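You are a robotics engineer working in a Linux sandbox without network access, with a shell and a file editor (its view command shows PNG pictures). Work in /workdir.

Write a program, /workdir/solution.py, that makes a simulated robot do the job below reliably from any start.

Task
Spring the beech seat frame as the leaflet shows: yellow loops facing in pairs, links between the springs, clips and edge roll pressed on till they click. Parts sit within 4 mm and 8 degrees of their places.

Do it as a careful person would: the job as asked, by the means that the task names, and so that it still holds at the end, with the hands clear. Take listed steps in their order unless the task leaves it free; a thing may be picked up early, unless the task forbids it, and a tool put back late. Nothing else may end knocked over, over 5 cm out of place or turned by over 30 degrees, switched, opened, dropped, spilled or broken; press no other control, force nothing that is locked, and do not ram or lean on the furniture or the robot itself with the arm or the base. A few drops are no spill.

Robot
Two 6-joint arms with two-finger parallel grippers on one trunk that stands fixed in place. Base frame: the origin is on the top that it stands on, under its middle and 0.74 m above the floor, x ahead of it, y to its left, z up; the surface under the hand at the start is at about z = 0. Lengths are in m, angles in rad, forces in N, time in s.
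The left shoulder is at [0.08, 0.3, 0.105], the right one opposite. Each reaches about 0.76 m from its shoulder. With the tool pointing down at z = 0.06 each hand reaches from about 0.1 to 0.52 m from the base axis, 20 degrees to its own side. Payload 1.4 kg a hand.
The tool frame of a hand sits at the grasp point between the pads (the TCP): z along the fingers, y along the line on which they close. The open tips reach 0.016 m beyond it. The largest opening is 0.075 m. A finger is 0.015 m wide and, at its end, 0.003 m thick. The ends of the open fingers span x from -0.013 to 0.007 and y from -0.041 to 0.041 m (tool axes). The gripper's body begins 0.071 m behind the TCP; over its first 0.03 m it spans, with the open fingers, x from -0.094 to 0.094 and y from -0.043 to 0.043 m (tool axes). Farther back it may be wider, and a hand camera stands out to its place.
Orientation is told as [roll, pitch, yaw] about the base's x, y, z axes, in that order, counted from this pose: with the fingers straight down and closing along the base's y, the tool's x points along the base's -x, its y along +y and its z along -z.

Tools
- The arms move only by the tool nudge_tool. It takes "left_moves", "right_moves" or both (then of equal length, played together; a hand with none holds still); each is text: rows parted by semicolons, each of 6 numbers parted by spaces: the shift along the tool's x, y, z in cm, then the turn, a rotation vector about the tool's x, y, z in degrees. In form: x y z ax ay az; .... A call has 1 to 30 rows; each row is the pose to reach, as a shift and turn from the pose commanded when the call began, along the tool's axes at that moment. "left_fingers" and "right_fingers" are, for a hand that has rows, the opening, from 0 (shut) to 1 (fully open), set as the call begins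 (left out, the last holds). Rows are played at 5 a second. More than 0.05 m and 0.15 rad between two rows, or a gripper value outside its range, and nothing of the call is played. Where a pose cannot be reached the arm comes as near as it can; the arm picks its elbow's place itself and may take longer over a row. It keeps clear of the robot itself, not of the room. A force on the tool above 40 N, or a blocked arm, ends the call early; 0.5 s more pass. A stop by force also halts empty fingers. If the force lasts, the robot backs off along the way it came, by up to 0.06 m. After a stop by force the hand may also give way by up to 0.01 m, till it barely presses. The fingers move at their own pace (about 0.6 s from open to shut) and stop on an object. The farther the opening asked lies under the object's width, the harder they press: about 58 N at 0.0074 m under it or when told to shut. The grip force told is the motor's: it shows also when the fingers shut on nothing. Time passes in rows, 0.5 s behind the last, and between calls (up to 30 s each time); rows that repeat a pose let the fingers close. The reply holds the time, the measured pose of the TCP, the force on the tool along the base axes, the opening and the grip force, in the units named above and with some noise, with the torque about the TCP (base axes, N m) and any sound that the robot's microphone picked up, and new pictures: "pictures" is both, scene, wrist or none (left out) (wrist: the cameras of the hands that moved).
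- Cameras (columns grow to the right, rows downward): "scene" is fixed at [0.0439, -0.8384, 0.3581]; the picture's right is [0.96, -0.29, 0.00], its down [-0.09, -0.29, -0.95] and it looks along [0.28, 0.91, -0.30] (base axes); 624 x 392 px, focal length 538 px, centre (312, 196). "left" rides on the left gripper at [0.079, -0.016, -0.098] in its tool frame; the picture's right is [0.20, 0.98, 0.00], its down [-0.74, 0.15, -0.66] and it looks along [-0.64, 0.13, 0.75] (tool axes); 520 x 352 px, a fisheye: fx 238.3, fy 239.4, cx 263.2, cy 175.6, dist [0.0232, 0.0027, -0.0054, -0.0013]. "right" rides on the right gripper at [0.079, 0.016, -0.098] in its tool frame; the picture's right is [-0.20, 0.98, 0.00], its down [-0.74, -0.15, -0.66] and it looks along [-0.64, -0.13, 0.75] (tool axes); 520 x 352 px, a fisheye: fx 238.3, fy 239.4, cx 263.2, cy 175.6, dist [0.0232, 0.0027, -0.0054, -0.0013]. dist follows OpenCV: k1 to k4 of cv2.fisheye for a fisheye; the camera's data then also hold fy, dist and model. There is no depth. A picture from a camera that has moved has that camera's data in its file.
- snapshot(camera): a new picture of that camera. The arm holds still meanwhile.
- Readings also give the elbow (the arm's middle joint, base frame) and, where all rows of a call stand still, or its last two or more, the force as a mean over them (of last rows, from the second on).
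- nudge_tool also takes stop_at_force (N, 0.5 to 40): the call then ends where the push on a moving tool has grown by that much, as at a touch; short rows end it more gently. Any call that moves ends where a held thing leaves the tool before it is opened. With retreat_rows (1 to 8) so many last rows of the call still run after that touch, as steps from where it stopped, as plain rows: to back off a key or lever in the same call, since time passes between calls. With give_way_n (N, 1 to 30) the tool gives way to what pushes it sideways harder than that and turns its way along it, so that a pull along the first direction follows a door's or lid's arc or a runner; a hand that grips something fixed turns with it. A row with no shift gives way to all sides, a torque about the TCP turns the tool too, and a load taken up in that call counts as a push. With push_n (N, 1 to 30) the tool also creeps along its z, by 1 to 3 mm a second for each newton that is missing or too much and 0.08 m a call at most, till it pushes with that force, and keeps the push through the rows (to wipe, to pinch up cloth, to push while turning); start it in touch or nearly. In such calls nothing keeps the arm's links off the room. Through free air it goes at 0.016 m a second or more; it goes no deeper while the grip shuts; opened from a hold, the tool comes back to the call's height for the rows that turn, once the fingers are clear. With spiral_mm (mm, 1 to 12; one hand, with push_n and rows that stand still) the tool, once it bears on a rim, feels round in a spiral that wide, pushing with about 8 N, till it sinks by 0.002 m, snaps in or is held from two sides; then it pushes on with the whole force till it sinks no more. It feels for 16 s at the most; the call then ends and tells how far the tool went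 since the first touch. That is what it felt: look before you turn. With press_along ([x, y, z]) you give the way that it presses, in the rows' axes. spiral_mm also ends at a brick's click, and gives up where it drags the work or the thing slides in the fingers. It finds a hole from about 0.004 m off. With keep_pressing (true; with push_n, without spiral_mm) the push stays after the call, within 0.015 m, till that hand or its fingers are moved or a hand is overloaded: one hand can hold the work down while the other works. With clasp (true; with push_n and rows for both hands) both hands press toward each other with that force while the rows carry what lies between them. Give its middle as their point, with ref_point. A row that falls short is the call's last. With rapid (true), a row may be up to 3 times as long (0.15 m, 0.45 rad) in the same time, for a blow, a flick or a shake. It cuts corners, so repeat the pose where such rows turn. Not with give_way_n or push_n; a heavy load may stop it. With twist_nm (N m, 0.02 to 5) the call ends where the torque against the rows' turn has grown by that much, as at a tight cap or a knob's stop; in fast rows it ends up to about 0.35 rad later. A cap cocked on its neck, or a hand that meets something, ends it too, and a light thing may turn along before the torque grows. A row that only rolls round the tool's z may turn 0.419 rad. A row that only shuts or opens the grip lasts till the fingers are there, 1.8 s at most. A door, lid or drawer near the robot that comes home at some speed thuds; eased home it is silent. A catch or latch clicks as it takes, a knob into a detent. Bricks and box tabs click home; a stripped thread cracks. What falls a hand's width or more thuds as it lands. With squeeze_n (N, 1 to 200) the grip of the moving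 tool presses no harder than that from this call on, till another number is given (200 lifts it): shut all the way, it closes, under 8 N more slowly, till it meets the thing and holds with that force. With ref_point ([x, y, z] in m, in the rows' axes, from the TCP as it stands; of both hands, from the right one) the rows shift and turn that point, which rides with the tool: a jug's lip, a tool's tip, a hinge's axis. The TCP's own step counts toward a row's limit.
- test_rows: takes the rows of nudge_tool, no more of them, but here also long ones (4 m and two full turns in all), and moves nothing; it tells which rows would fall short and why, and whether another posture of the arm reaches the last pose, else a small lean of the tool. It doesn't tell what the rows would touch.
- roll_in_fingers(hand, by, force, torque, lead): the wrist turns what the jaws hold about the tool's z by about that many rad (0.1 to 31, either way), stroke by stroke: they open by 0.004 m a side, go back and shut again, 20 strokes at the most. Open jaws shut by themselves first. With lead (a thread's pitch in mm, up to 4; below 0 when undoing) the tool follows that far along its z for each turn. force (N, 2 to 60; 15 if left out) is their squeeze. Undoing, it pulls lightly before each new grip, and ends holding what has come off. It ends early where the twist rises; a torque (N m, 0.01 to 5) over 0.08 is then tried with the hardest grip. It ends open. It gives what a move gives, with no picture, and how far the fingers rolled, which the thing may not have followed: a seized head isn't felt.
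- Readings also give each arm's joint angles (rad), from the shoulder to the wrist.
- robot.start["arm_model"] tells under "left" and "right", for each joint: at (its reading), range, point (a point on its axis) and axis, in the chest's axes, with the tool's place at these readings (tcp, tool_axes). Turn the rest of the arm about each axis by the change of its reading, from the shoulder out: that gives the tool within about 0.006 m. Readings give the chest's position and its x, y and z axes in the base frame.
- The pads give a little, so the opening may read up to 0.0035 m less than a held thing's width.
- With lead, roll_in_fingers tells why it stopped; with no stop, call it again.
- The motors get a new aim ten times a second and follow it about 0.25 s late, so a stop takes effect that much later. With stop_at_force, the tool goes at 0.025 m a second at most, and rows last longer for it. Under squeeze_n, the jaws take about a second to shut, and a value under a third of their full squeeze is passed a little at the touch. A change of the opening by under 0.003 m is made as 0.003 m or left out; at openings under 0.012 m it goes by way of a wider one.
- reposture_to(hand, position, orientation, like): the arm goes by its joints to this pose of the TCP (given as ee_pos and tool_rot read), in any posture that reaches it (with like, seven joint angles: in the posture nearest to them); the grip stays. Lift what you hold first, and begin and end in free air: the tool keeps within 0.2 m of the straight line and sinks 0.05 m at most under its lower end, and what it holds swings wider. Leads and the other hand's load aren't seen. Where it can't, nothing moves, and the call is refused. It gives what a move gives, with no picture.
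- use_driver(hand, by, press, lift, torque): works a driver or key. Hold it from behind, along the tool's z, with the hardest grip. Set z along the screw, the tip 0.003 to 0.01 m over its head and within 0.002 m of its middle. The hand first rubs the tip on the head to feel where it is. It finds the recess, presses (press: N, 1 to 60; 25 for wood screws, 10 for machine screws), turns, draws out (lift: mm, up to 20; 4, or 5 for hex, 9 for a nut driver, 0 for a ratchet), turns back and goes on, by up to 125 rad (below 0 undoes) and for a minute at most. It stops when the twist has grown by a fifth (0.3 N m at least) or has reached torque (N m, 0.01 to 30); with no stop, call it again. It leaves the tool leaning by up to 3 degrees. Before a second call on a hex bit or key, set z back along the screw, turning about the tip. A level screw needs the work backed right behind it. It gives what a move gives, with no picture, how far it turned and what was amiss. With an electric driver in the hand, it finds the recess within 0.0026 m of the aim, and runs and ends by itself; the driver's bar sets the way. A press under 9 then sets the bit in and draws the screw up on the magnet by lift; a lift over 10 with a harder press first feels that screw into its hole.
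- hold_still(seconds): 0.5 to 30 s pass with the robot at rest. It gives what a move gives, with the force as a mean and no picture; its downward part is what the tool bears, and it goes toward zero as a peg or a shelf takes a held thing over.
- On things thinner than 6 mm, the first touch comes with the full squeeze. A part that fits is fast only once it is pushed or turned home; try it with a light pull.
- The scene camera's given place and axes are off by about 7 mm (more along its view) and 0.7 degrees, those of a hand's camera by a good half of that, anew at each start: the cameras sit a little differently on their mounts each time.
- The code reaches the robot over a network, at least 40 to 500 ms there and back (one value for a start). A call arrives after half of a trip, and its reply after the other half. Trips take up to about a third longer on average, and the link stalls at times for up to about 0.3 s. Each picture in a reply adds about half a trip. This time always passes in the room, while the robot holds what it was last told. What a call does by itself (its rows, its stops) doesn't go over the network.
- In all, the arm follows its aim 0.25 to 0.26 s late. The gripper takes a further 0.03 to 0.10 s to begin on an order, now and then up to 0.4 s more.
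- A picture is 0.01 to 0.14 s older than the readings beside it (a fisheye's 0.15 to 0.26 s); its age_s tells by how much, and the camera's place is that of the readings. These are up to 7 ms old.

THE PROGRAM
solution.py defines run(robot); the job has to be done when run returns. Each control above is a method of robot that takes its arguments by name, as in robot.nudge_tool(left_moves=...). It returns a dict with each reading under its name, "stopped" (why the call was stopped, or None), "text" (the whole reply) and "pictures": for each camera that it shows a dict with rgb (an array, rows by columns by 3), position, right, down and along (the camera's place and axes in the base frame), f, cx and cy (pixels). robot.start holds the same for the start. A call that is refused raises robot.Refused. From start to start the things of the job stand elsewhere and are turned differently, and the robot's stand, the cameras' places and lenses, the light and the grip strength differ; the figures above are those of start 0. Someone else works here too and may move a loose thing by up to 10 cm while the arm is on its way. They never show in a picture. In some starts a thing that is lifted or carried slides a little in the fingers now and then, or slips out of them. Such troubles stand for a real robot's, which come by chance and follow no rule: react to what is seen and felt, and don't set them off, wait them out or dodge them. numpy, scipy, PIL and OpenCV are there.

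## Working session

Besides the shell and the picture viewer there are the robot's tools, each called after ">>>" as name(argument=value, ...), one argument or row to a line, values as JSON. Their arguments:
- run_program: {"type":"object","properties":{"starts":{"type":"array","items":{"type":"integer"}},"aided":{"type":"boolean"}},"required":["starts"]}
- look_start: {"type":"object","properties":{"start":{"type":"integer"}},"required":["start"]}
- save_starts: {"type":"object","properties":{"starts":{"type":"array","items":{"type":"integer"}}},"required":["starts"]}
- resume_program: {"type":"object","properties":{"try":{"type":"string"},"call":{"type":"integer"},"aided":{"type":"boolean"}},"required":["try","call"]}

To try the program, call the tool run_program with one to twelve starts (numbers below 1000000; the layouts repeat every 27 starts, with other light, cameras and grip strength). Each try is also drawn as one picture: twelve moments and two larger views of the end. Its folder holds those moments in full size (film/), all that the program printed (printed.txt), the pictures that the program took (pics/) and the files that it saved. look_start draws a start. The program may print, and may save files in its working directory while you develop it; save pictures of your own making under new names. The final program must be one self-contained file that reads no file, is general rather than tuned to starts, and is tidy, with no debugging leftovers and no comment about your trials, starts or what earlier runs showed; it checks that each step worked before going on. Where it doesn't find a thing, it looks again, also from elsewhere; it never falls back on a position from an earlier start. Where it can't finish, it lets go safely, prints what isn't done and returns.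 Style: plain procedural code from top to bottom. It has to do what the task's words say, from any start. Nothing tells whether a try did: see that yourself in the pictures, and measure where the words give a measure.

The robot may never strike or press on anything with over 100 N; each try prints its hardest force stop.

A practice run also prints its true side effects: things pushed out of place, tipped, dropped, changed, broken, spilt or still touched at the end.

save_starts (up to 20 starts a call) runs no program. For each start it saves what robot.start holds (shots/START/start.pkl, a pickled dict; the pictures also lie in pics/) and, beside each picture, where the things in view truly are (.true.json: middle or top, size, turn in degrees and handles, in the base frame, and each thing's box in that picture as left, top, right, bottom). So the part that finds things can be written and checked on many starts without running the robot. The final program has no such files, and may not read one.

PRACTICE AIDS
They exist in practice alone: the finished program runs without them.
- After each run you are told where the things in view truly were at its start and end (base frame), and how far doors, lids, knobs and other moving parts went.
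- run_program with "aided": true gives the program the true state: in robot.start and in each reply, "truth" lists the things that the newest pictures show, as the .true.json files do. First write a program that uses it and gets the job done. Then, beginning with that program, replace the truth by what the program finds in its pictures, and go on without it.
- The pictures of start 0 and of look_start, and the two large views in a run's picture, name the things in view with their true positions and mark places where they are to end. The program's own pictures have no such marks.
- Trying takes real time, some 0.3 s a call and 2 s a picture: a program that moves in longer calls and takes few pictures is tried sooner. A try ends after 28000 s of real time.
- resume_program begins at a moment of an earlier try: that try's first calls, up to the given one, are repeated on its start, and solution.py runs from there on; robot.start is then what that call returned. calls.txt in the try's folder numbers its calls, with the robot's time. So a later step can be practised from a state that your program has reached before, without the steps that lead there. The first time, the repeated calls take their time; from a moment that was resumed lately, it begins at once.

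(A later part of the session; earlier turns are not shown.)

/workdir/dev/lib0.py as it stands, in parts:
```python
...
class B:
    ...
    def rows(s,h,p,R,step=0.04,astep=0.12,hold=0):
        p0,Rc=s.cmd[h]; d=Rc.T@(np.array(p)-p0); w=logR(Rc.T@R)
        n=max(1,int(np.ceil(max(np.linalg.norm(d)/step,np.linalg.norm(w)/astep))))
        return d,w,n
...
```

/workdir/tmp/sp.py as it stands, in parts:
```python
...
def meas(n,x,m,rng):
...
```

View /workdir/tmp/m.png

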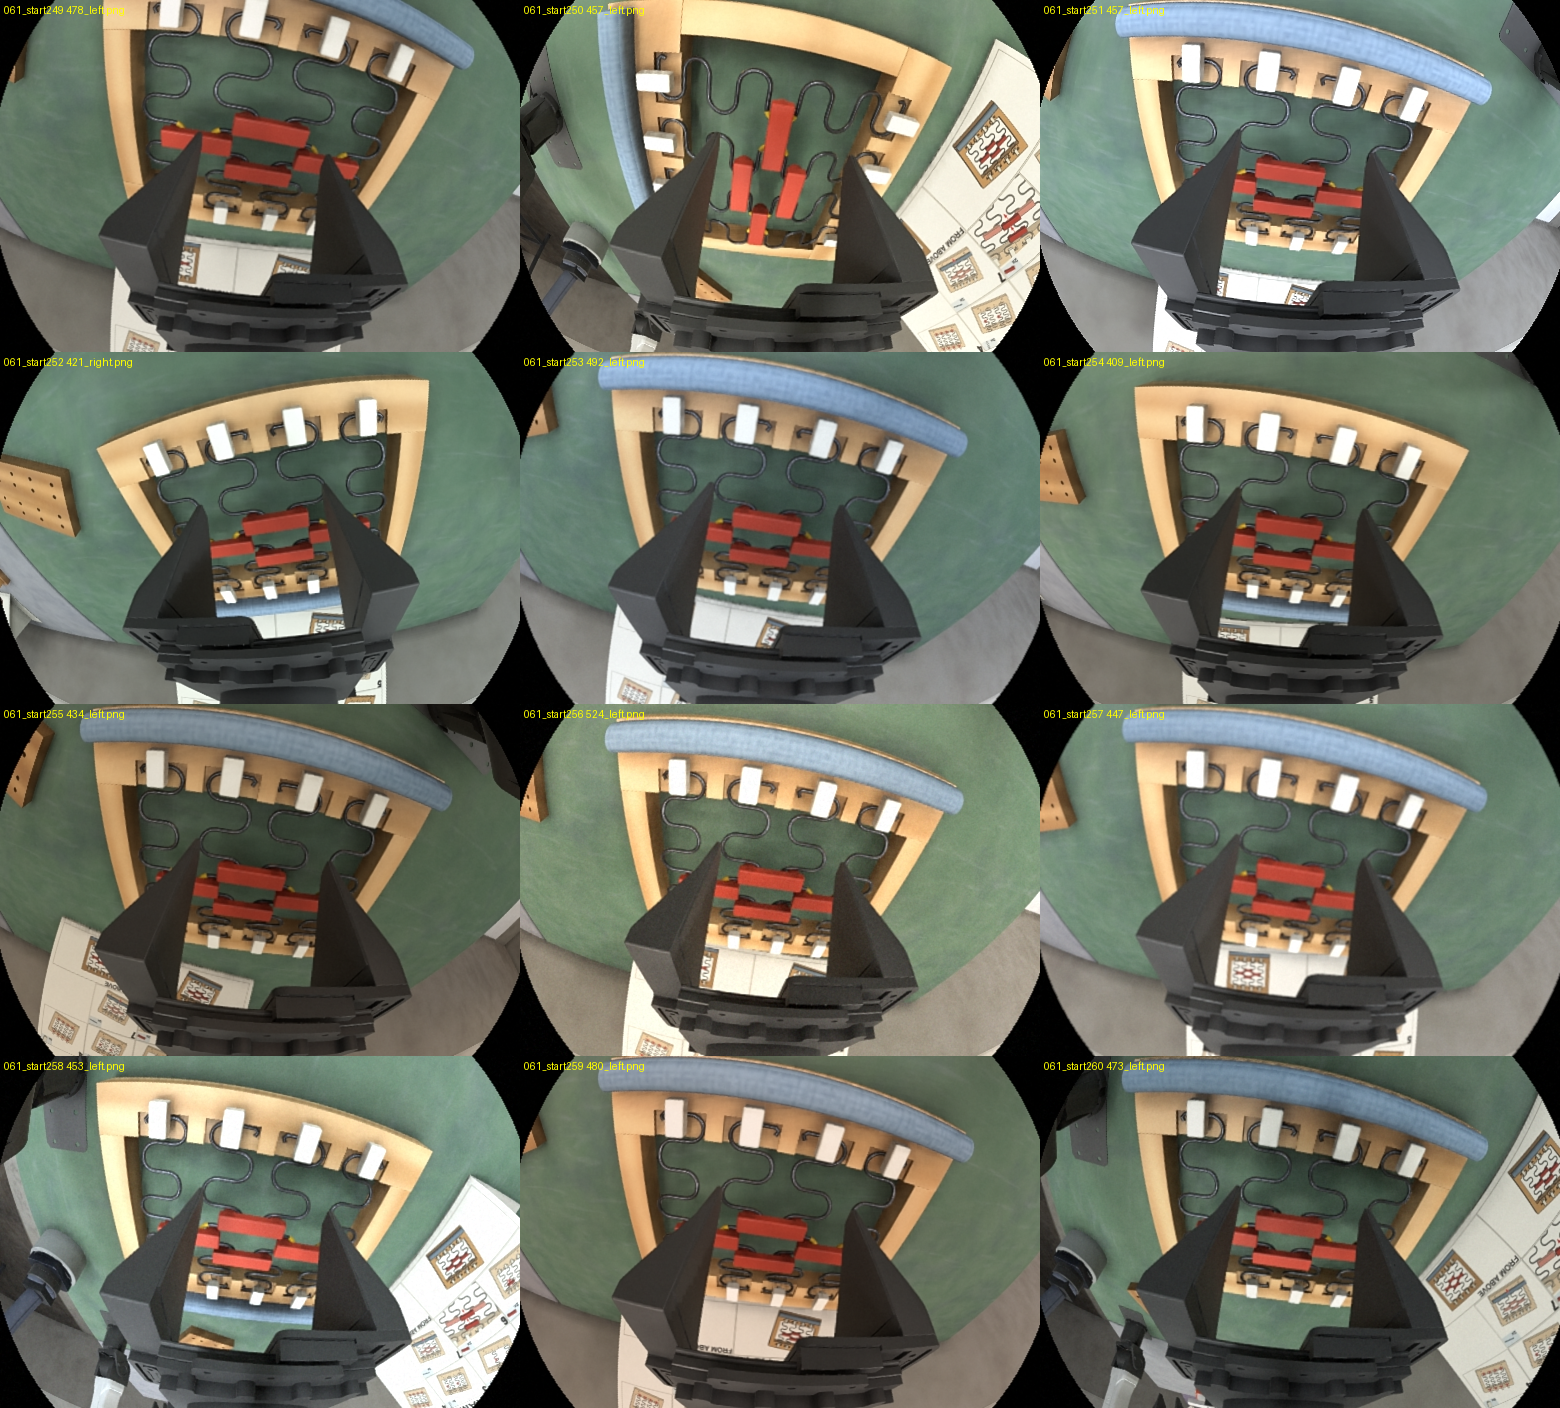

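View /workdir/tmp/m2.png

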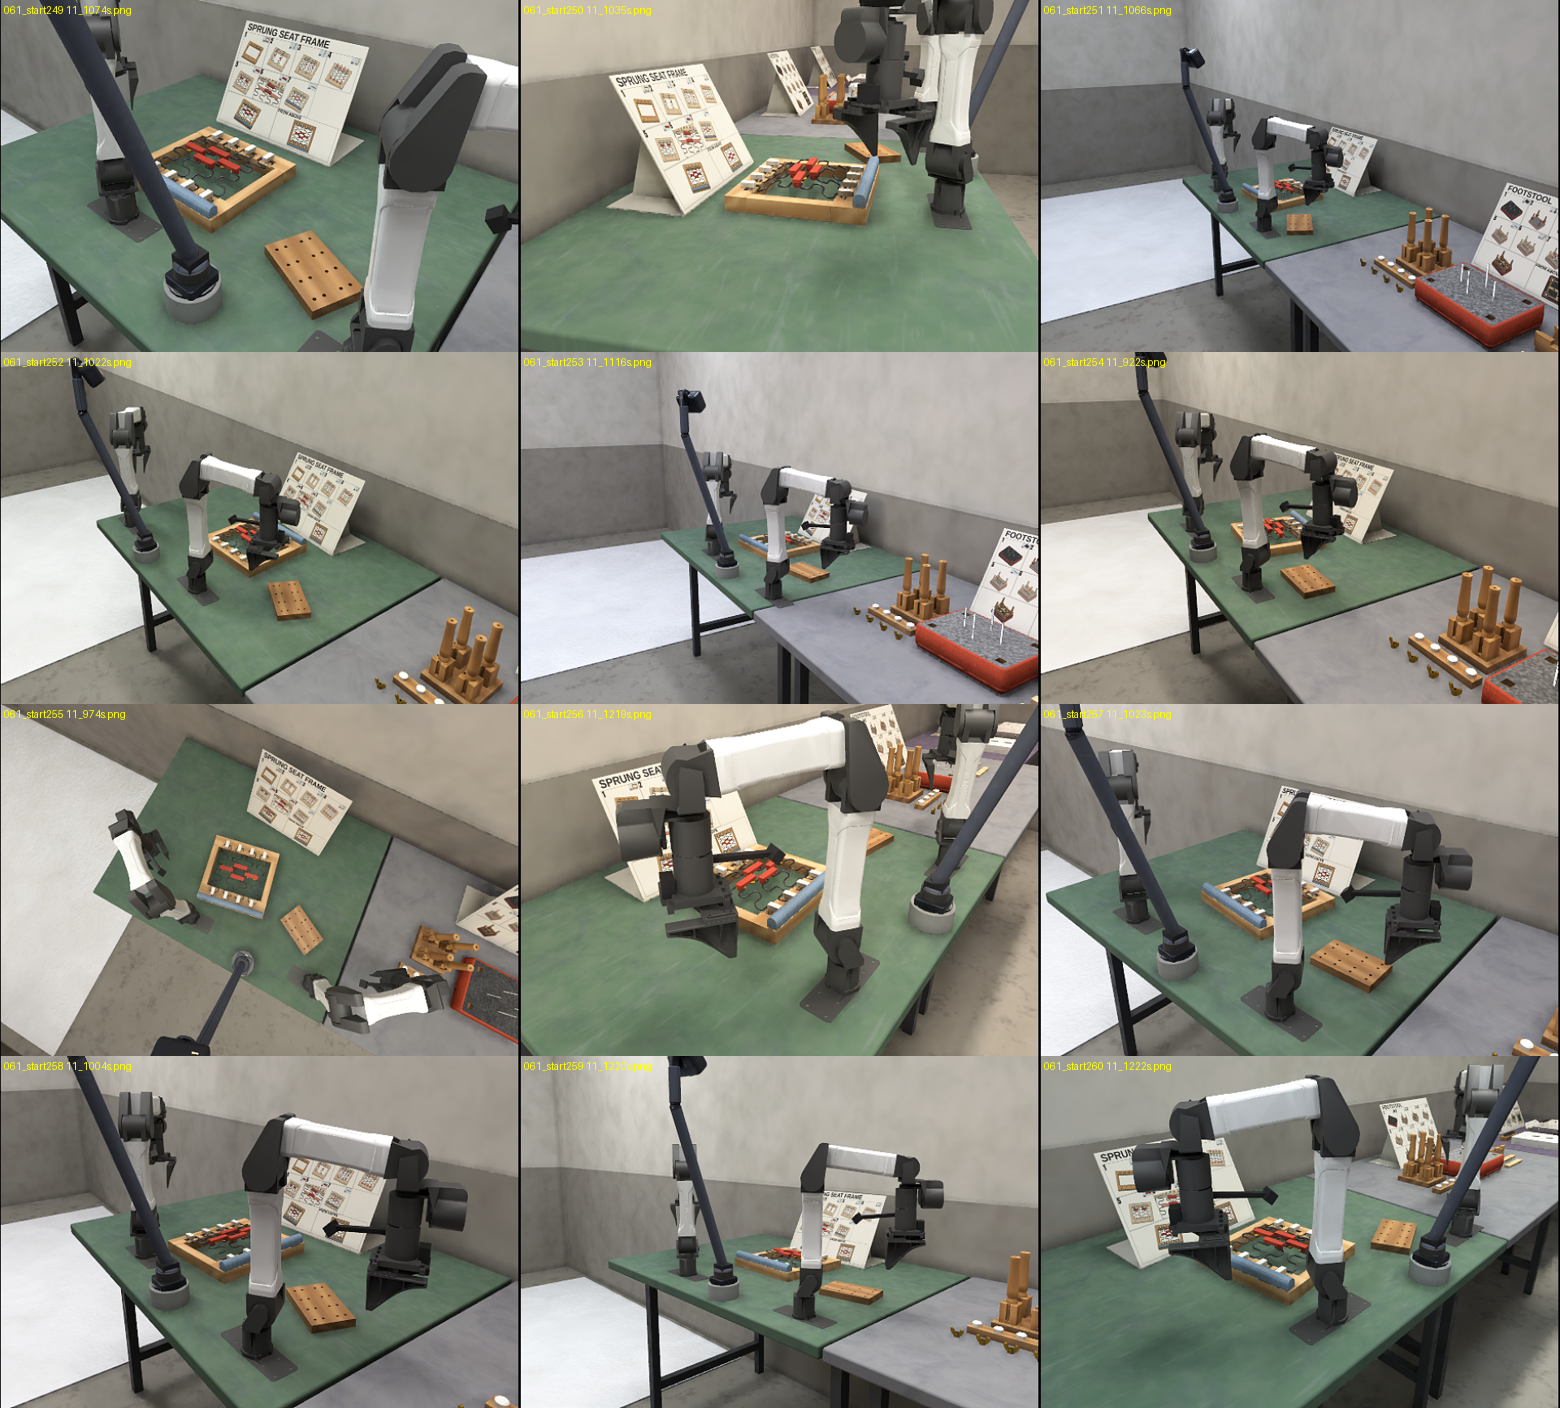

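```bash
cd /workdir && cat > tmp/meas.py <<'EOF'
import sys, numpy as np
def check(rows):
    for name, (frame, springs, links) in rows.items():
        fx, fy, fa = frame
        pts = np.array([p[:2] for p in springs + links]) - (fx, fy)
        best = None
        for da in np.linspace(-0.5, 0.5, 11):
            a = np.radians(fa + da); R = np.array([[np.cos(a), np.sin(a)], [-np.sin(a), np.cos(a)]])
            loc = pts @ R.T + (0, -10)
            want_s = np.array([(x, 0) for x in (-93, -31, 31, 93)]); want_l = np.array([(-62, 0), (62, 0), (0, -24.5), (0, 24.5)])
            ks = [np.linalg.norm(want_s - p, axis=1).argmin() for p in loc[:4]]; kl = [np.linalg.norm(want_l - p, axis=1).argmin() for p in loc[4:]]
            es = np.linalg.norm(loc[:4] - want_s[ks], axis=1); el = np.linalg.norm(loc[4:] - want_l[kl], axis=1)
            if abs(da) < 1e-9:
                best = es, el, ks, kl
        es, el, ks, kl = best
        ts = [abs((s[2] - fa - 180 * (k % 2) + 180) % 360 - 180) for s, k in zip(springs, ks)]
        tl = [abs((l[2] - fa + 90) % 180 - 90) for l in links]
        print(name, 'seats', sorted(map(int, ks)), sorted(map(int, kl)), 'spring mm %.1f deg %d' % (es.max(), max(ts)), 'link mm %.1f deg %d' % (el.max(), max(tl)))
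EOF
cat > tmp/m61.py <<'EOF'
exec(open('tmp/meas.py').read())
check({
249: ((297,266,-90), [(308,358,-90),(307,236,-91),(306,174,89),(307,297,90)], [(308,328,90),(305,205,-90),(283,267,-90),(332,266,90)]),
250: ((367,252,-93), [(382,345,-94),(375,221,-94),(379,282,86),(372,159,86)], [(380,314,88),(372,190,-93),(352,254,86),(401,249,86)]),
251: ((308,37,-84), [(328,-53,96),(321,9,-84),(309,130,-84),(314,69,96)], [(294,37,-84),(310,101,-84),(324,-23,-84),(342,42,96)]),
252: ((384,-184,94), [(376,-214,-86),(381,-277,94),(373,-154,94),(370,-92,-86)], [(379,-246,93),(371,-123,93),(350,-187,93),(399,-182,94)]),
253: ((384,225,-85), [(386,319,-85),(397,196,-85),(392,256,95),(401,135,95)], [(389,288,-84),(419,228,95),(399,164,-85),(370,224,-85)]),
254: ((320,29,82), [(313,60,82),(297,-62,82),(322,122,-98),(305,0,-98)], [(301,-32,-98),(285,33,-97),(333,27,-98),(316,91,-98)]),
255: ((317,186,-80), [(310,278,-80),(333,157,-80),(323,216,101),(344,97,100)], [(351,191,-80),(304,183,-80),(316,247,-78),(337,128,-80)]),
256: ((390,144,-87), [(398,174,93),(394,236,-87),(402,115,-86),(406,52,94)], [(403,84,-87),(396,205,94),(425,146,-86),(376,144,-86)]),
257: ((395,76,-97), [(394,-17,83),(415,166,-97),(401,46,-97),(408,105,83)], [(411,136,84),(379,79,83),(396,15,84),(430,72,-97)]),
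258: ((304,156,5), [(273,164,-176),(333,169,4),(212,158,5),(396,173,-175)], [(304,143,5),(243,161,5),(301,192,-175),(365,171,-176)]),
259: ((423,120,-93), [(437,213,-92),(433,150,87),(432,91,-93),(428,29,87)], [(408,121,-93),(436,181,86),(429,60,-93),(457,119,-92)]),
260: ((335,223,-170), [(308,207,-170),(427,229,-170),(245,197,10),(365,217,9)], [(396,222,-169),(332,237,-169),(340,188,10),(277,202,-171)]),
})
EOF
python3 tmp/m61.py; cat runs/061_start249/pics/478_left.json | head -c 900
```

```text
249 seats [0, 1, 2, 3] [0, 1, 2, 3] spring mm 1.4 deg 1 link mm 2.2 deg 0
250 seats [0, 1, 2, 3] [0, 1, 2, 3] spring mm 0.7 deg 1 link mm 1.8 deg 1
251 seats [0, 1, 2, 3] [0, 1, 2, 3] spring mm 1.8 deg 0 link mm 2.0 deg 0
252 seats [0, 1, 2, 3] [0, 1, 2, 3] spring mm 2.5 deg 0 link mm 1.3 deg 1
253 seats [0, 1, 2, 3] [0, 1, 2, 3] spring mm 2.1 deg 0 link mm 0.6 deg 1
254 seats [0, 1, 2, 3] [0, 1, 2, 3] spring mm 1.8 deg 0 link mm 2.8 deg 1
255 seats [0, 1, 2, 3] [0, 1, 2, 3] spring mm 2.7 deg 1 link mm 1.8 deg 2
256 seats [0, 1, 2, 3] [0, 1, 2, 3] spring mm 1.8 deg 1 link mm 1.6 deg 1
257 seats [0, 1, 2, 3] [0, 1, 2, 3] spring mm 2.0 deg 0 link mm 2.2 deg 1
258 seats [0, 1, 2, 3] [0, 1, 2, 3] spring mm 1.5 deg 1 link mm 1.9 deg 1
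259 seats [0, 1, 2, 3] [0, 1, 2, 3] spring mm 2.6 deg 1 link mm 2.5 deg 1
260 seats [0, 1, 2, 3] [0, 1, 2, 3] spring mm 2.7 deg 1 link mm 2.6 deg 1
{"position": [0.1828, 0.2408, 0.2208], "right": [-0.1895, 0.9819, -0.0009], "down": [0.7169, 0.139, 0.6833], "along": [0.6709, 0.1288, -0.7302], "f": 238.3, "cx": 263.2, "cy": 175.6, "fy": 239.4, "dist": [0.0232, 0.0027, -0.0054, -0.0013], "model": "fisheye", "age_s": 0.251}
```

>>> run_program(
  starts=[261,262,263,264,265,266,267,268,269,270,271,272],
)

```text
start 261: the program ran to its end; ended at 1299 s after 519 calls; force stops 2, the hardest at 42 N; side effects: none; picture: runs/062_start261/film.png
truly, at the start (base frame, m): beech seat frame middle [0.336, 0.138, 0.022], turned -91.0 degrees; zigzag spring middle [0.269, 0.482, 0.01], turned -4.0 degrees; zigzag spring middle [0.349, 0.482, 0.01], turned 0.0 degrees; zigzag spring middle [0.433, 0.451, 0.01], turned 0.0 degrees; zigzag spring middle [0.507, 0.444, 0.01], turned -5.0 degrees; spring link middle [0.409, -0.17, 0.01], turned -76.0 degrees; spring link middle [0.567, -0.238, 0.01], turned -82.0 degrees; spring link middle [0.535, -0.105, 0.01], turned 72.0 degrees; spring link middle [0.437, -0.337, 0.01], turned -80.0 degrees; spring clip middle [0.193, -0.172, 0.019], turned -66.0 degrees; spring clip middle [0.212, -0.214, 0.019], turned -66.0 degrees; spring clip middle [0.231, -0.256, 0.019], turned -66.0 degrees; spring clip middle [0.25, -0.298, 0.019], turned -66.0 degrees; spring clip middle [0.245, -0.149, 0.019], turned -66.0 degrees; spring clip middle [0.263, -0.191, 0.019], turned -66.0 degrees; spring clip middle [0.282, -0.233, 0.019], turned -66.0 degrees
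truly, at the end (base frame, m): beech seat frame middle [0.336, 0.138, 0.022], turned -91.0 degrees; zigzag spring middle [0.346, 0.229, 0.038], turned -91.0 degrees; zigzag spring middle [0.346, 0.167, 0.038], turned 89.0 degrees; zigzag spring middle [0.345, 0.109, 0.038], turned -91.0 degrees; zigzag spring middle [0.345, 0.045, 0.038], turned 89.0 degrees; spring link middle [0.346, 0.077, 0.048], turned -90.0 degrees; spring link middle [0.321, 0.138, 0.048], turned -91.0 degrees; spring link middle [0.371, 0.138, 0.048], turned 89.0 degrees; spring link middle [0.346, 0.199, 0.048], turned 90.0 degrees; spring clip middle [0.457, 0.229, 0.031], turned -91.0 degrees; spring clip middle [0.457, 0.167, 0.031], turned -91.0 degrees; spring clip middle [0.236, 0.17, 0.031], turned 89.0 degrees; spring clip middle [0.235, 0.108, 0.031], turned 89.0 degrees; spring clip middle [0.237, 0.232, 0.031], turned -91.0 degrees; spring clip middle [0.456, 0.105, 0.031], turned -91.0 degrees; spring clip middle [0.455, 0.043, 0.031], turned -90.0 degrees

start 262: the program ran to its end; ended at 1075 s after 400 calls; force stops 0; side effects: none; picture: runs/062_start262/film.png
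truly, at the start (base frame, m): beech seat frame middle [0.397, 0.236, 0.022], turned -92.0 degrees; zigzag spring middle [0.188, 0.496, 0.01], turned 3.0 degrees; zigzag spring middle [0.329, 0.547, 0.01], turned -175.0 degrees; zigzag spring middle [0.403, 0.575, 0.01], turned -1.0 degrees; zigzag spring middle [0.516, 0.563, 0.01], turned -1.0 degrees; spring link middle [0.377, -0.111, 0.01], turned -95.0 degrees; spring link middle [0.446, -0.175, 0.01], turned -92.0 degrees; spring link middle [0.553, -0.106, 0.01], turned -79.0 degrees; spring link middle [0.421, -0.257, 0.01], turned 150.0 degrees; spring clip middle [0.217, -0.101, 0.019], turned -83.0 degrees; spring clip middle [0.222, -0.147, 0.019], turned -83.0 degrees; spring clip middle [0.228, -0.192, 0.019], turned -83.0 degrees; spring clip middle [0.233, -0.238, 0.019], turned -83.0 degrees; spring clip middle [0.273, -0.094, 0.019], turned -83.0 degrees; spring clip middle [0.278, -0.14, 0.019], turned -83.0 degrees; spring clip middle [0.284, -0.186, 0.019], turned -83.0 degrees
truly, at the end (base frame, m): beech seat frame middle [0.397, 0.236, 0.022], turned -92.0 degrees; zigzag spring middle [0.409, 0.328, 0.038], turned -92.0 degrees; zigzag spring middle [0.406, 0.204, 0.038], turned -92.0 degrees; zigzag spring middle [0.405, 0.143, 0.038], turned 88.0 degrees; zigzag spring middle [0.408, 0.267, 0.038], turned 88.0 degrees; spring link middle [0.408, 0.296, 0.048], turned 88.0 degrees; spring link middle [0.405, 0.172, 0.048], turned -91.0 degrees; spring link middle [0.382, 0.237, 0.048], turned -92.0 degrees; spring link middle [0.432, 0.235, 0.048], turned 88.0 degrees; spring clip middle [0.521, 0.325, 0.031], turned -92.0 degrees; spring clip middle [0.516, 0.201, 0.031], turned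 -92.0 degrees; spring clip middle [0.296, 0.208, 0.031], turned -92.0 degrees; spring clip middle [0.514, 0.139, 0.031], turned -92.0 degrees; spring clip middle [0.518, 0.263, 0.031], turned -92.0 degrees; spring clip middle [0.298, 0.27, 0.031], turned 88.0 degrees; spring clip middle [0.3, 0.332, 0.031], turned 88.0 degrees

start 263: the program ran to its end; ended at 1037 s after 400 calls; force stops 0; side effects: none; picture: runs/062_start263/film.png
truly, at the start (base frame, m): beech seat frame middle [0.331, 0.212, 0.022], turned -173.0 degrees; zigzag spring middle [0.101, 0.529, 0.01], turned 7.0 degrees; zigzag spring middle [0.248, 0.561, 0.01], turned 27.0 degrees; zigzag spring middle [0.374, 0.6, 0.01], turned 1.0 degrees; zigzag spring middle [0.46, 0.585, 0.01], turned 8.0 degrees; spring link middle [0.353, -0.092, 0.01], turned -98.0 degrees; spring link middle [0.515, -0.133, 0.01], turned 72.0 degrees; spring link middle [0.424, -0.071, 0.01], turned 133.0 degrees; spring link middle [0.44, -0.232, 0.01], turned -112.0 degrees; spring clip middle [0.16, -0.071, 0.019], turned -72.0 degrees; spring clip middle [0.174, -0.115, 0.019], turned -72.0 degrees; spring clip middle [0.188, -0.159, 0.019], turned -72.0 degrees; spring clip middle [0.202, -0.203, 0.019], turned -72.0 degrees; spring clip middle [0.213, -0.054, 0.019], turned -72.0 degrees; spring clip middle [0.227, -0.098, 0.019], turned -72.0 degrees; spring clip middle [0.241, -0.142, 0.019], turned -72.0 degrees
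truly, at the end (base frame, m): beech seat frame middle [0.33, 0.212, 0.022], turned -173.0 degrees; zigzag spring middle [0.425, 0.212, 0.038], turned -173.0 degrees; zigzag spring middle [0.362, 0.206, 0.038], turned 7.0 degrees; zigzag spring middle [0.301, 0.198, 0.038], turned -174.0 degrees; zigzag spring middle [0.24, 0.191, 0.038], turned 6.0 degrees; spring link middle [0.393, 0.209, 0.048], turned 7.0 degrees; spring link middle [0.328, 0.227, 0.048], turned -173.0 degrees; spring link middle [0.27, 0.195, 0.048], turned -173.0 degrees; spring link middle [0.333, 0.178, 0.048], turned 7.0 degrees; spring clip middle [0.35, 0.315, 0.031], turned -173.0 degrees; spring clip middle [0.411, 0.322, 0.031], turned -174.0 degrees; spring clip middle [0.227, 0.301, 0.031], turned -173.0 degrees; spring clip middle [0.437, 0.103, 0.031], turned 7.0 degrees; spring clip middle [0.288, 0.308, 0.031], turned -173.0 degrees; spring clip middle [0.375, 0.096, 0.031], turned 7.0 degrees; spring clip middle [0.314, 0.089, 0.031], turned 6.0 degrees

start 264: the program ran to its end; ended at 1083 s after 391 calls; force stops 0; side effects: none; picture: runs/062_start264/film.png
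truly, at the start (base frame, m): beech seat frame middle [0.339, 0.043, 0.022], turned -77.0 degrees; zigzag spring middle [0.156, 0.362, 0.01], turned -178.0 degrees; zigzag spring middle [0.273, 0.368, 0.01], turned 7.0 degrees; zigzag spring middle [0.39, 0.377, 0.01], turned -1.0 degrees; zigzag spring middle [0.515, 0.407, 0.01], turned -171.0 degrees; spring link middle [0.542, -0.26, 0.01], turned -72.0 degrees; spring link middle [0.364, -0.274, 0.01], turned 52.0 degrees; spring link middle [0.467, -0.257, 0.01], turned -74.0 degrees; spring link middle [0.486, -0.372, 0.01], turned -124.0 degrees; spring clip middle [0.18, -0.255, 0.019], turned -79.0 degrees; spring clip middle [0.188, -0.3, 0.019], turned -79.0 degrees; spring clip middle [0.197, -0.346, 0.019], turned -79.0 degrees; spring clip middle [0.205, -0.391, 0.019], turned -79.0 degrees; spring clip middle [0.235, -0.245, 0.019], turned -79.0 degrees; spring clip middle [0.243, -0.29, 0.019], turned -79.0 degrees; spring clip middle [0.252, -0.335, 0.019], turned -79.0 degrees
truly, at the end (base frame, m): beech seat frame middle [0.339, 0.043, 0.022], turned -77.0 degrees; zigzag spring middle [0.37, -0.046, 0.038], turned 103.0 degrees; zigzag spring middle [0.356, 0.016, 0.038], turned -77.0 degrees; zigzag spring middle [0.329, 0.136, 0.038], turned -77.0 degrees; zigzag spring middle [0.343, 0.075, 0.038], turned 102.0 degrees; spring link middle [0.374, 0.051, 0.048], turned 103.0 degrees; spring link middle [0.326, 0.04, 0.048], turned 103.0 degrees; spring link middle [0.364, -0.014, 0.048], turned -78.0 degrees; spring link middle [0.335, 0.106, 0.048], turned -77.0 degrees; spring clip middle [0.234, 0.052, 0.031], turned 103.0 degrees; spring clip middle [0.449, 0.1, 0.031], turned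 103.0 degrees; spring clip middle [0.477, -0.021, 0.031], turned -77.0 degrees; spring clip middle [0.248, -0.009, 0.031], turned -77.0 degrees; spring clip middle [0.436, 0.161, 0.031], turned -77.0 degrees; spring clip middle [0.262, -0.069, 0.031], turned -77.0 degrees; spring clip middle [0.221, 0.112, 0.031], turned -77.0 degrees

start 265: the program ran to its end; ended at 955 s after 368 calls; force stops 0; side effects: none; picture: runs/062_start265/film.png
truly, at the start (base frame, m): beech seat frame middle [0.359, 0.123, 0.022], turned -96.0 degrees; zigzag spring middle [0.178, 0.459, 0.01], turned 12.0 degrees; zigzag spring middle [0.331, 0.478, 0.01], turned -14.0 degrees; zigzag spring middle [0.428, 0.507, 0.01], turned -3.0 degrees; zigzag spring middle [0.505, 0.491, 0.01], turned 4.0 degrees; spring link middle [0.407, -0.148, 0.01], turned -25.0 degrees; spring link middle [0.392, -0.285, 0.01], turned -91.0 degrees; spring link middle [0.556, -0.185, 0.01], turned -60.0 degrees; spring link middle [0.483, -0.295, 0.01], turned -110.0 degrees; spring clip middle [0.213, -0.16, 0.019], turned -79.0 degrees; spring clip middle [0.222, -0.205, 0.019], turned -79.0 degrees; spring clip middle [0.231, -0.25, 0.019], turned -79.0 degrees; spring clip middle [0.24, -0.295, 0.019], turned -79.0 degrees; spring clip middle [0.267, -0.149, 0.019], turned -79.0 degrees; spring clip middle [0.276, -0.194, 0.019], turned -79.0 degrees; spring clip middle [0.286, -0.239, 0.019], turned -79.0 degrees
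truly, at the end (base frame, m): beech seat frame middle [0.359, 0.123, 0.022], turned -96.0 degrees; zigzag spring middle [0.379, 0.214, 0.038], turned -96.0 degrees; zigzag spring middle [0.361, 0.031, 0.038], turned 84.0 degrees; zigzag spring middle [0.366, 0.092, 0.038], turned -96.0 degrees; zigzag spring middle [0.373, 0.151, 0.038], turned 84.0 degrees; spring link middle [0.376, 0.182, 0.048], turned -95.0 degrees; spring link middle [0.364, 0.062, 0.048], turned 84.0 degrees; spring link middle [0.395, 0.12, 0.048], turned 84.0 degrees; spring link middle [0.345, 0.124, 0.048], turned -96.0 degrees; spring clip middle [0.269, 0.225, 0.031], turned -96.0 degrees; spring clip middle [0.482, 0.142, 0.031], turned -95.0 degrees; spring clip middle [0.263, 0.164, 0.031], turned -96.0 degrees; spring clip middle [0.257, 0.102, 0.031], turned 84.0 degrees; spring clip middle [0.488, 0.203, 0.031], turned -96.0 degrees; spring clip middle [0.476, 0.08, 0.031], turned -96.0 degrees; spring clip middle [0.47, 0.018, 0.031], turned -96.0 degrees

start 266: the program ran to its end; ended at 1015 s after 396 calls; force stops 0; side effects: none; picture: runs/062_start266/film.png
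truly, at the start (base frame, m): beech seat frame middle [0.308, 0.186, 0.022], turned -80.0 degrees; zigzag spring middle [0.253, 0.502, 0.01], turned 7.0 degrees; zigzag spring middle [0.348, 0.507, 0.01], turned -1.0 degrees; zigzag spring middle [0.426, 0.536, 0.01], turned -1.0 degrees; zigzag spring middle [0.498, 0.55, 0.01], turned 0.0 degrees; spring link middle [0.351, -0.108, 0.01], turned -72.0 degrees; spring link middle [0.392, -0.24, 0.01], turned -55.0 degrees; spring link middle [0.594, -0.121, 0.01], turned -116.0 degrees; spring link middle [0.512, -0.169, 0.01], turned -75.0 degrees; spring clip middle [0.153, -0.125, 0.019], turned -60.0 degrees; spring clip middle [0.176, -0.165, 0.019], turned -60.0 degrees; spring clip middle [0.199, -0.204, 0.019], turned -60.0 degrees; spring clip middle [0.222, -0.244, 0.019], turned -60.0 degrees; spring clip middle [0.201, -0.097, 0.019], turned -60.0 degrees; spring clip middle [0.224, -0.137, 0.019], turned -60.0 degrees; spring clip middle [0.248, -0.176, 0.019], turned -60.0 degrees
truly, at the end (base frame, m): beech seat frame middle [0.308, 0.186, 0.022], turned -80.0 degrees; zigzag spring middle [0.303, 0.28, 0.038], turned -80.0 degrees; zigzag spring middle [0.323, 0.158, 0.038], turned -80.0 degrees; zigzag spring middle [0.312, 0.217, 0.038], turned 100.0 degrees; zigzag spring middle [0.334, 0.097, 0.038], turned 100.0 degrees; spring link middle [0.307, 0.248, 0.048], turned -82.0 degrees; spring link middle [0.329, 0.129, 0.048], turned 100.0 degrees; spring link middle [0.342, 0.192, 0.048], turned -80.0 degrees; spring link middle [0.292, 0.183, 0.048], turned 100.0 degrees; spring clip middle [0.443, 0.116, 0.031], turned 100.0 degrees; spring clip middle [0.193, 0.26, 0.031], turned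 -80.0 degrees; spring clip middle [0.421, 0.238, 0.031], turned -80.0 degrees; spring clip middle [0.215, 0.138, 0.031], turned 101.0 degrees; spring clip middle [0.41, 0.299, 0.031], turned -79.0 degrees; spring clip middle [0.204, 0.199, 0.031], turned -80.0 degrees; spring clip middle [0.432, 0.177, 0.031], turned -80.0 degrees

start 267: the program ran to its end; ended at 909 s after 366 calls; force stops 0; side effects: none; picture: runs/062_start267/film.png
truly, at the start (base frame, m): beech seat frame middle [0.348, 0.24, 0.022], turned -90.0 degrees; zigzag spring middle [0.178, 0.573, 0.01], turned 0.0 degrees; zigzag spring middle [0.265, 0.59, 0.01], turned -5.0 degrees; zigzag spring middle [0.396, 0.553, 0.01], turned -20.0 degrees; zigzag spring middle [0.508, 0.605, 0.01], turned -1.0 degrees; spring link middle [0.373, -0.067, 0.01], turned -102.0 degrees; spring link middle [0.423, -0.194, 0.01], turned -61.0 degrees; spring link middle [0.522, -0.032, 0.01], turned -94.0 degrees; spring link middle [0.542, -0.2, 0.01], turned -109.0 degrees; spring clip middle [0.194, -0.104, 0.019], turned -79.0 degrees; spring clip middle [0.203, -0.149, 0.019], turned -79.0 degrees; spring clip middle [0.212, -0.194, 0.019], turned -79.0 degrees; spring clip middle [0.22, -0.239, 0.019], turned -79.0 degrees; spring clip middle [0.249, -0.093, 0.019], turned -79.0 degrees; spring clip middle [0.258, -0.138, 0.019], turned -79.0 degrees; spring clip middle [0.267, -0.183, 0.019], turned -79.0 degrees
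truly, at the end (base frame, m): beech seat frame middle [0.348, 0.24, 0.022], turned -90.0 degrees; zigzag spring middle [0.357, 0.334, 0.038], turned -90.0 degrees; zigzag spring middle [0.357, 0.21, 0.038], turned -90.0 degrees; zigzag spring middle [0.358, 0.147, 0.038], turned 90.0 degrees; zigzag spring middle [0.358, 0.272, 0.038], turned 89.0 degrees; spring link middle [0.358, 0.302, 0.048], turned -90.0 degrees; spring link middle [0.334, 0.241, 0.048], turned -90.0 degrees; spring link middle [0.382, 0.241, 0.048], turned -90.0 degrees; spring link middle [0.358, 0.178, 0.048], turned -90.0 degrees; spring clip middle [0.468, 0.334, 0.031], turned -90.0 degrees; spring clip middle [0.247, 0.271, 0.031], turned 90.0 degrees; spring clip middle [0.468, 0.272, 0.031], turned -90.0 degrees; spring clip middle [0.468, 0.21, 0.031], turned -90.0 degrees; spring clip middle [0.247, 0.209, 0.031], turned 90.0 degrees; spring clip middle [0.247, 0.333, 0.031], turned 90.0 degrees; spring clip middle [0.468, 0.148, 0.031], turned -90.0 degrees

start 268: the program ran to its end; ended at 1208 s after 435 calls; force stops 0; side effects: none; picture: runs/062_start268/film.png
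truly, at the start (base frame, m): beech seat frame middle [0.416, 0.112, 0.022], turned -85.0 degrees; zigzag spring middle [0.262, 0.439, 0.01], turned 5.0 degrees; zigzag spring middle [0.353, 0.42, 0.01], turned 1.0 degrees; zigzag spring middle [0.431, 0.439, 0.01], turned -2.0 degrees; zigzag spring middle [0.549, 0.439, 0.01], turned 4.0 degrees; spring link middle [0.433, -0.222, 0.01], turned -80.0 degrees; spring link middle [0.413, -0.342, 0.01], turned -113.0 degrees; spring link middle [0.591, -0.218, 0.01], turned -93.0 degrees; spring link middle [0.526, -0.254, 0.01], turned 75.0 degrees; spring clip middle [0.262, -0.241, 0.019], turned -83.0 degrees; spring clip middle [0.268, -0.286, 0.019], turned -83.0 degrees; spring clip middle [0.273, -0.332, 0.019], turned -83.0 degrees; spring clip middle [0.278, -0.378, 0.019], turned -83.0 degrees; spring clip middle [0.318, -0.234, 0.019], turned -83.0 degrees; spring clip middle [0.323, -0.28, 0.019], turned -83.0 degrees; spring clip middle [0.329, -0.326, 0.019], turned -83.0 degrees
truly, at the end (base frame, m): beech seat frame middle [0.416, 0.112, 0.022], turned -85.0 degrees; zigzag spring middle [0.422, 0.142, 0.038], turned 95.0 degrees; zigzag spring middle [0.418, 0.205, 0.038], turned -85.0 degrees; zigzag spring middle [0.427, 0.082, 0.038], turned -85.0 degrees; zigzag spring middle [0.433, 0.02, 0.038], turned 95.0 degrees; spring link middle [0.42, 0.174, 0.048], turned -87.0 degrees; spring link middle [0.43, 0.051, 0.048], turned -85.0 degrees; spring link middle [0.448, 0.114, 0.048], turned -85.0 degrees; spring link middle [0.401, 0.111, 0.048], turned 95.0 degrees; spring clip middle [0.533, 0.153, 0.031], turned -85.0 degrees; spring clip middle [0.543, 0.029, 0.031], turned -85.0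 degrees; spring clip middle [0.319, 0.073, 0.031], turned -85.0 degrees; spring clip middle [0.324, 0.011, 0.031], turned -85.0 degrees; spring clip middle [0.528, 0.214, 0.031], turned -85.0 degrees; spring clip middle [0.308, 0.196, 0.031], turned 95.0 degrees; spring clip middle [0.313, 0.135, 0.031], turned -85.0 degrees

start 269: the program ran to its end; ended at 1134 s after 397 calls; force stops 0; side effects: none; picture: runs/062_start269/film.png
truly, at the start (base frame, m): beech seat frame middle [0.309, 0.076, 0.022], turned -84.0 degrees; zigzag spring middle [0.199, 0.403, 0.01], turned -5.0 degrees; zigzag spring middle [0.284, 0.4, 0.01], turned 4.0 degrees; zigzag spring middle [0.356, 0.434, 0.01], turned 2.0 degrees; zigzag spring middle [0.439, 0.406, 0.01], turned 7.0 degrees; spring link middle [0.343, -0.262, 0.01], turned -84.0 degrees; spring link middle [0.367, -0.363, 0.01], turned -59.0 degrees; spring link middle [0.437, -0.249, 0.01], turned -78.0 degrees; spring link middle [0.497, -0.303, 0.01], turned -85.0 degrees; spring clip middle [0.165, -0.273, 0.019], turned -69.0 degrees; spring clip middle [0.182, -0.316, 0.019], turned -69.0 degrees; spring clip middle [0.198, -0.359, 0.019], turned -69.0 degrees; spring clip middle [0.215, -0.402, 0.019], turned -69.0 degrees; spring clip middle [0.217, -0.253, 0.019], turned -69.0 degrees; spring clip middle [0.252, -0.286, 0.019], turned -50.0 degrees; spring clip middle [0.251, -0.338, 0.019], turned -69.0 degrees
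truly, at the end (base frame, m): beech seat frame middle [0.309, 0.076, 0.022], turned -84.0 degrees; zigzag spring middle [0.322, 0.044, 0.038], turned -84.0 degrees; zigzag spring middle [0.327, -0.016, 0.038], turned 96.0 degrees; zigzag spring middle [0.31, 0.168, 0.038], turned -84.0 degrees; zigzag spring middle [0.316, 0.104, 0.038], turned 96.0 degrees; spring link middle [0.312, 0.136, 0.048], turned 96.0 degrees; spring link middle [0.325, 0.012, 0.048], turned 96.0 degrees; spring link middle [0.343, 0.076, 0.048], turned 96.0 degrees; spring link middle [0.295, 0.072, 0.048], turned 95.0 degrees; spring clip middle [0.206, 0.096, 0.031], turned 96.0 degrees; spring clip middle [0.212, 0.035, 0.031], turned 96.0 degrees; spring clip middle [0.2, 0.158, 0.031], turned 96.0 degrees; spring clip middle [0.438, -0.005, 0.031], turned -84.0 degrees; spring clip middle [0.419, 0.18, 0.031], turned -84.0 degrees; spring clip middle [0.432, 0.057, 0.031], turned -85.0 degrees; spring clip middle [0.219, -0.027, 0.031], turned -84.0 degrees

start 270: the program ran to its end; ended at 962 s after 387 calls; force stops 0; side effects: none; picture: runs/062_start270/film.png
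truly, at the start (base frame, m): beech seat frame middle [0.32, 0.131, 0.022], turned 102.0 degrees; zigzag spring middle [0.255, 0.474, 0.01], turned -8.0 degrees; zigzag spring middle [0.339, 0.472, 0.01], turned 0.0 degrees; zigzag spring middle [0.431, 0.491, 0.01], turned -179.0 degrees; zigzag spring middle [0.503, 0.458, 0.01], turned -2.0 degrees; spring link middle [0.356, -0.218, 0.01], turned -91.0 degrees; spring link middle [0.413, -0.17, 0.01], turned -102.0 degrees; spring link middle [0.471, -0.177, 0.01], turned -76.0 degrees; spring link middle [0.548, -0.21, 0.01], turned 174.0 degrees; spring clip middle [0.242, -0.203, 0.019], turned -91.0 degrees; spring clip middle [0.241, -0.249, 0.019], turned -91.0 degrees; spring clip middle [0.24, -0.295, 0.019], turned -91.0 degrees; spring clip middle [0.24, -0.341, 0.019], turned -91.0 degrees; spring clip middle [0.298, -0.204, 0.019], turned -91.0 degrees; spring clip middle [0.297, -0.25, 0.019], turned -91.0 degrees; spring clip middle [0.296, -0.296, 0.019], turned -91.0 degrees
truly, at the end (base frame, m): beech seat frame middle [0.32, 0.131, 0.022], turned 102.0 degrees; zigzag spring middle [0.304, 0.16, 0.038], turned 102.0 degrees; zigzag spring middle [0.316, 0.1, 0.038], turned -79.0 degrees; zigzag spring middle [0.329, 0.039, 0.038], turned 102.0 degrees; zigzag spring middle [0.292, 0.219, 0.038], turned -79.0 degrees; spring link middle [0.322, 0.07, 0.048], turned -79.0 degrees; spring link middle [0.299, 0.19, 0.048], turned -78.0 degrees; spring link middle [0.287, 0.124, 0.048], turned -78.0 degrees; spring link middle [0.334, 0.134, 0.048], turned -78.0 degrees; spring clip middle [0.424, 0.121, 0.031], turned -79.0 degrees; spring clip middle [0.399, 0.242, 0.031], turned -79.0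 degrees; spring clip middle [0.221, 0.016, 0.031], turned -78.0 degrees; spring clip middle [0.183, 0.198, 0.031], turned 102.0 degrees; spring clip middle [0.412, 0.182, 0.031], turned -79.0 degrees; spring clip middle [0.437, 0.06, 0.031], turned -78.0 degrees; spring clip middle [0.196, 0.137, 0.031], turned -78.0 degrees

start 271: the program ran to its end; ended at 1174 s after 427 calls; force stops 0; side effects: none; picture: runs/062_start271/film.png
truly, at the start (base frame, m): beech seat frame middle [0.319, 0.194, 0.022], turned 0.0 degrees; zigzag spring middle [0.142, 0.558, 0.01], turned -28.0 degrees; zigzag spring middle [0.318, 0.569, 0.01], turned -30.0 degrees; zigzag spring middle [0.435, 0.607, 0.01], turned 0.0 degrees; zigzag spring middle [0.557, 0.591, 0.01], turned -5.0 degrees; spring link middle [0.427, -0.071, 0.01], turned 103.0 degrees; spring link middle [0.443, -0.211, 0.01], turned -123.0 degrees; spring link middle [0.566, -0.114, 0.01], turned 27.0 degrees; spring link middle [0.489, -0.097, 0.01], turned -86.0 degrees; spring clip middle [0.209, -0.061, 0.019], turned -79.0 degrees; spring clip middle [0.218, -0.106, 0.019], turned -79.0 degrees; spring clip middle [0.227, -0.151, 0.019], turned -79.0 degrees; spring clip middle [0.236, -0.196, 0.019], turned -79.0 degrees; spring clip middle [0.264, -0.05, 0.019], turned -79.0 degrees; spring clip middle [0.273, -0.095, 0.019], turned -79.0 degrees; spring clip middle [0.282, -0.14, 0.019], turned -79.0 degrees
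truly, at the end (base frame, m): beech seat frame middle [0.319, 0.194, 0.022], turned 0.0 degrees; zigzag spring middle [0.225, 0.204, 0.038], turned 0.0 degrees; zigzag spring middle [0.35, 0.204, 0.038], turned 0.0 degrees; zigzag spring middle [0.411, 0.204, 0.038], turned 180.0 degrees; zigzag spring middle [0.289, 0.205, 0.038], turned -179.0 degrees; spring link middle [0.381, 0.204, 0.048], turned -180.0 degrees; spring link middle [0.257, 0.205, 0.048], turned 1.0 degrees; spring link middle [0.319, 0.229, 0.048], turned 0.0 degrees; spring link middle [0.32, 0.181, 0.048], turned 179.0 degrees; spring clip middle [0.288, 0.314, 0.031], turned 0.0 degrees; spring clip middle [0.226, 0.315, 0.031], turned 0.0 degrees; spring clip middle [0.287, 0.094, 0.031], turned -1.0 degrees; spring clip middle [0.225, 0.094, 0.031], turned -1.0 degrees; spring clip middle [0.411, 0.093, 0.031], turned -180.0 degrees; spring clip middle [0.412, 0.314, 0.031], turned 0.0 degrees; spring clip middle [0.35, 0.314, 0.031], turned 0.0 degrees

start 272: the program ran to its end; ended at 1061 s after 393 calls; force stops 0; side effects: none; picture: runs/062_start272/film.png
truly, at the start (base frame, m): beech seat frame middle [0.357, 0.053, 0.022], turned -91.0 degrees; zigzag spring middle [0.216, 0.365, 0.01], turned -7.0 degrees; zigzag spring middle [0.303, 0.374, 0.01], turned 2.0 degrees; zigzag spring middle [0.393, 0.375, 0.01], turned -9.0 degrees; zigzag spring middle [0.484, 0.408, 0.01], turned 2.0 degrees; spring link middle [0.399, -0.253, 0.01], turned -60.0 degrees; spring link middle [0.345, -0.4, 0.01], turned 41.0 degrees; spring link middle [0.478, -0.305, 0.01], turned 117.0 degrees; spring link middle [0.542, -0.28, 0.01], turned -53.0 degrees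; spring clip middle [0.19, -0.272, 0.019], turned -89.0 degrees; spring clip middle [0.191, -0.318, 0.019], turned -89.0 degrees; spring clip middle [0.192, -0.364, 0.019], turned -89.0 degrees; spring clip middle [0.193, -0.41, 0.019], turned -89.0 degrees; spring clip middle [0.246, -0.271, 0.019], turned -89.0 degrees; spring clip middle [0.247, -0.317, 0.019], turned -89.0 degrees; spring clip middle [0.248, -0.363, 0.019], turned -89.0 degrees
truly, at the end (base frame, m): beech seat frame middle [0.357, 0.052, 0.022], turned -91.0 degrees; zigzag spring middle [0.367, 0.081, 0.038], turned 89.0 degrees; zigzag spring middle [0.368, 0.144, 0.038], turned -91.0 degrees; zigzag spring middle [0.366, 0.021, 0.038], turned -91.0 degrees; zigzag spring middle [0.365, -0.041, 0.038], turned 89.0 degrees; spring link middle [0.366, 0.113, 0.048], turned 88.0 degrees; spring link middle [0.366, -0.01, 0.048], turned 90.0 degrees; spring link middle [0.343, 0.051, 0.048], turned -91.0 degrees; spring link middle [0.391, 0.05, 0.048], turned 89.0 degrees; spring clip middle [0.476, -0.042, 0.031], turned 90.0 degrees; spring clip middle [0.478, 0.082, 0.031], turned 89.0 degrees; spring clip middle [0.257, 0.085, 0.031], turned 89.0 degrees; spring clip middle [0.258, 0.147, 0.031], turned 90.0 degrees; spring clip middle [0.478, 0.144, 0.031], turned -91.0 degrees; spring clip middle [0.256, -0.039, 0.031], turned -90.0 degrees; spring clip middle [0.256, 0.023, 0.031], turned -90.0 degrees
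```

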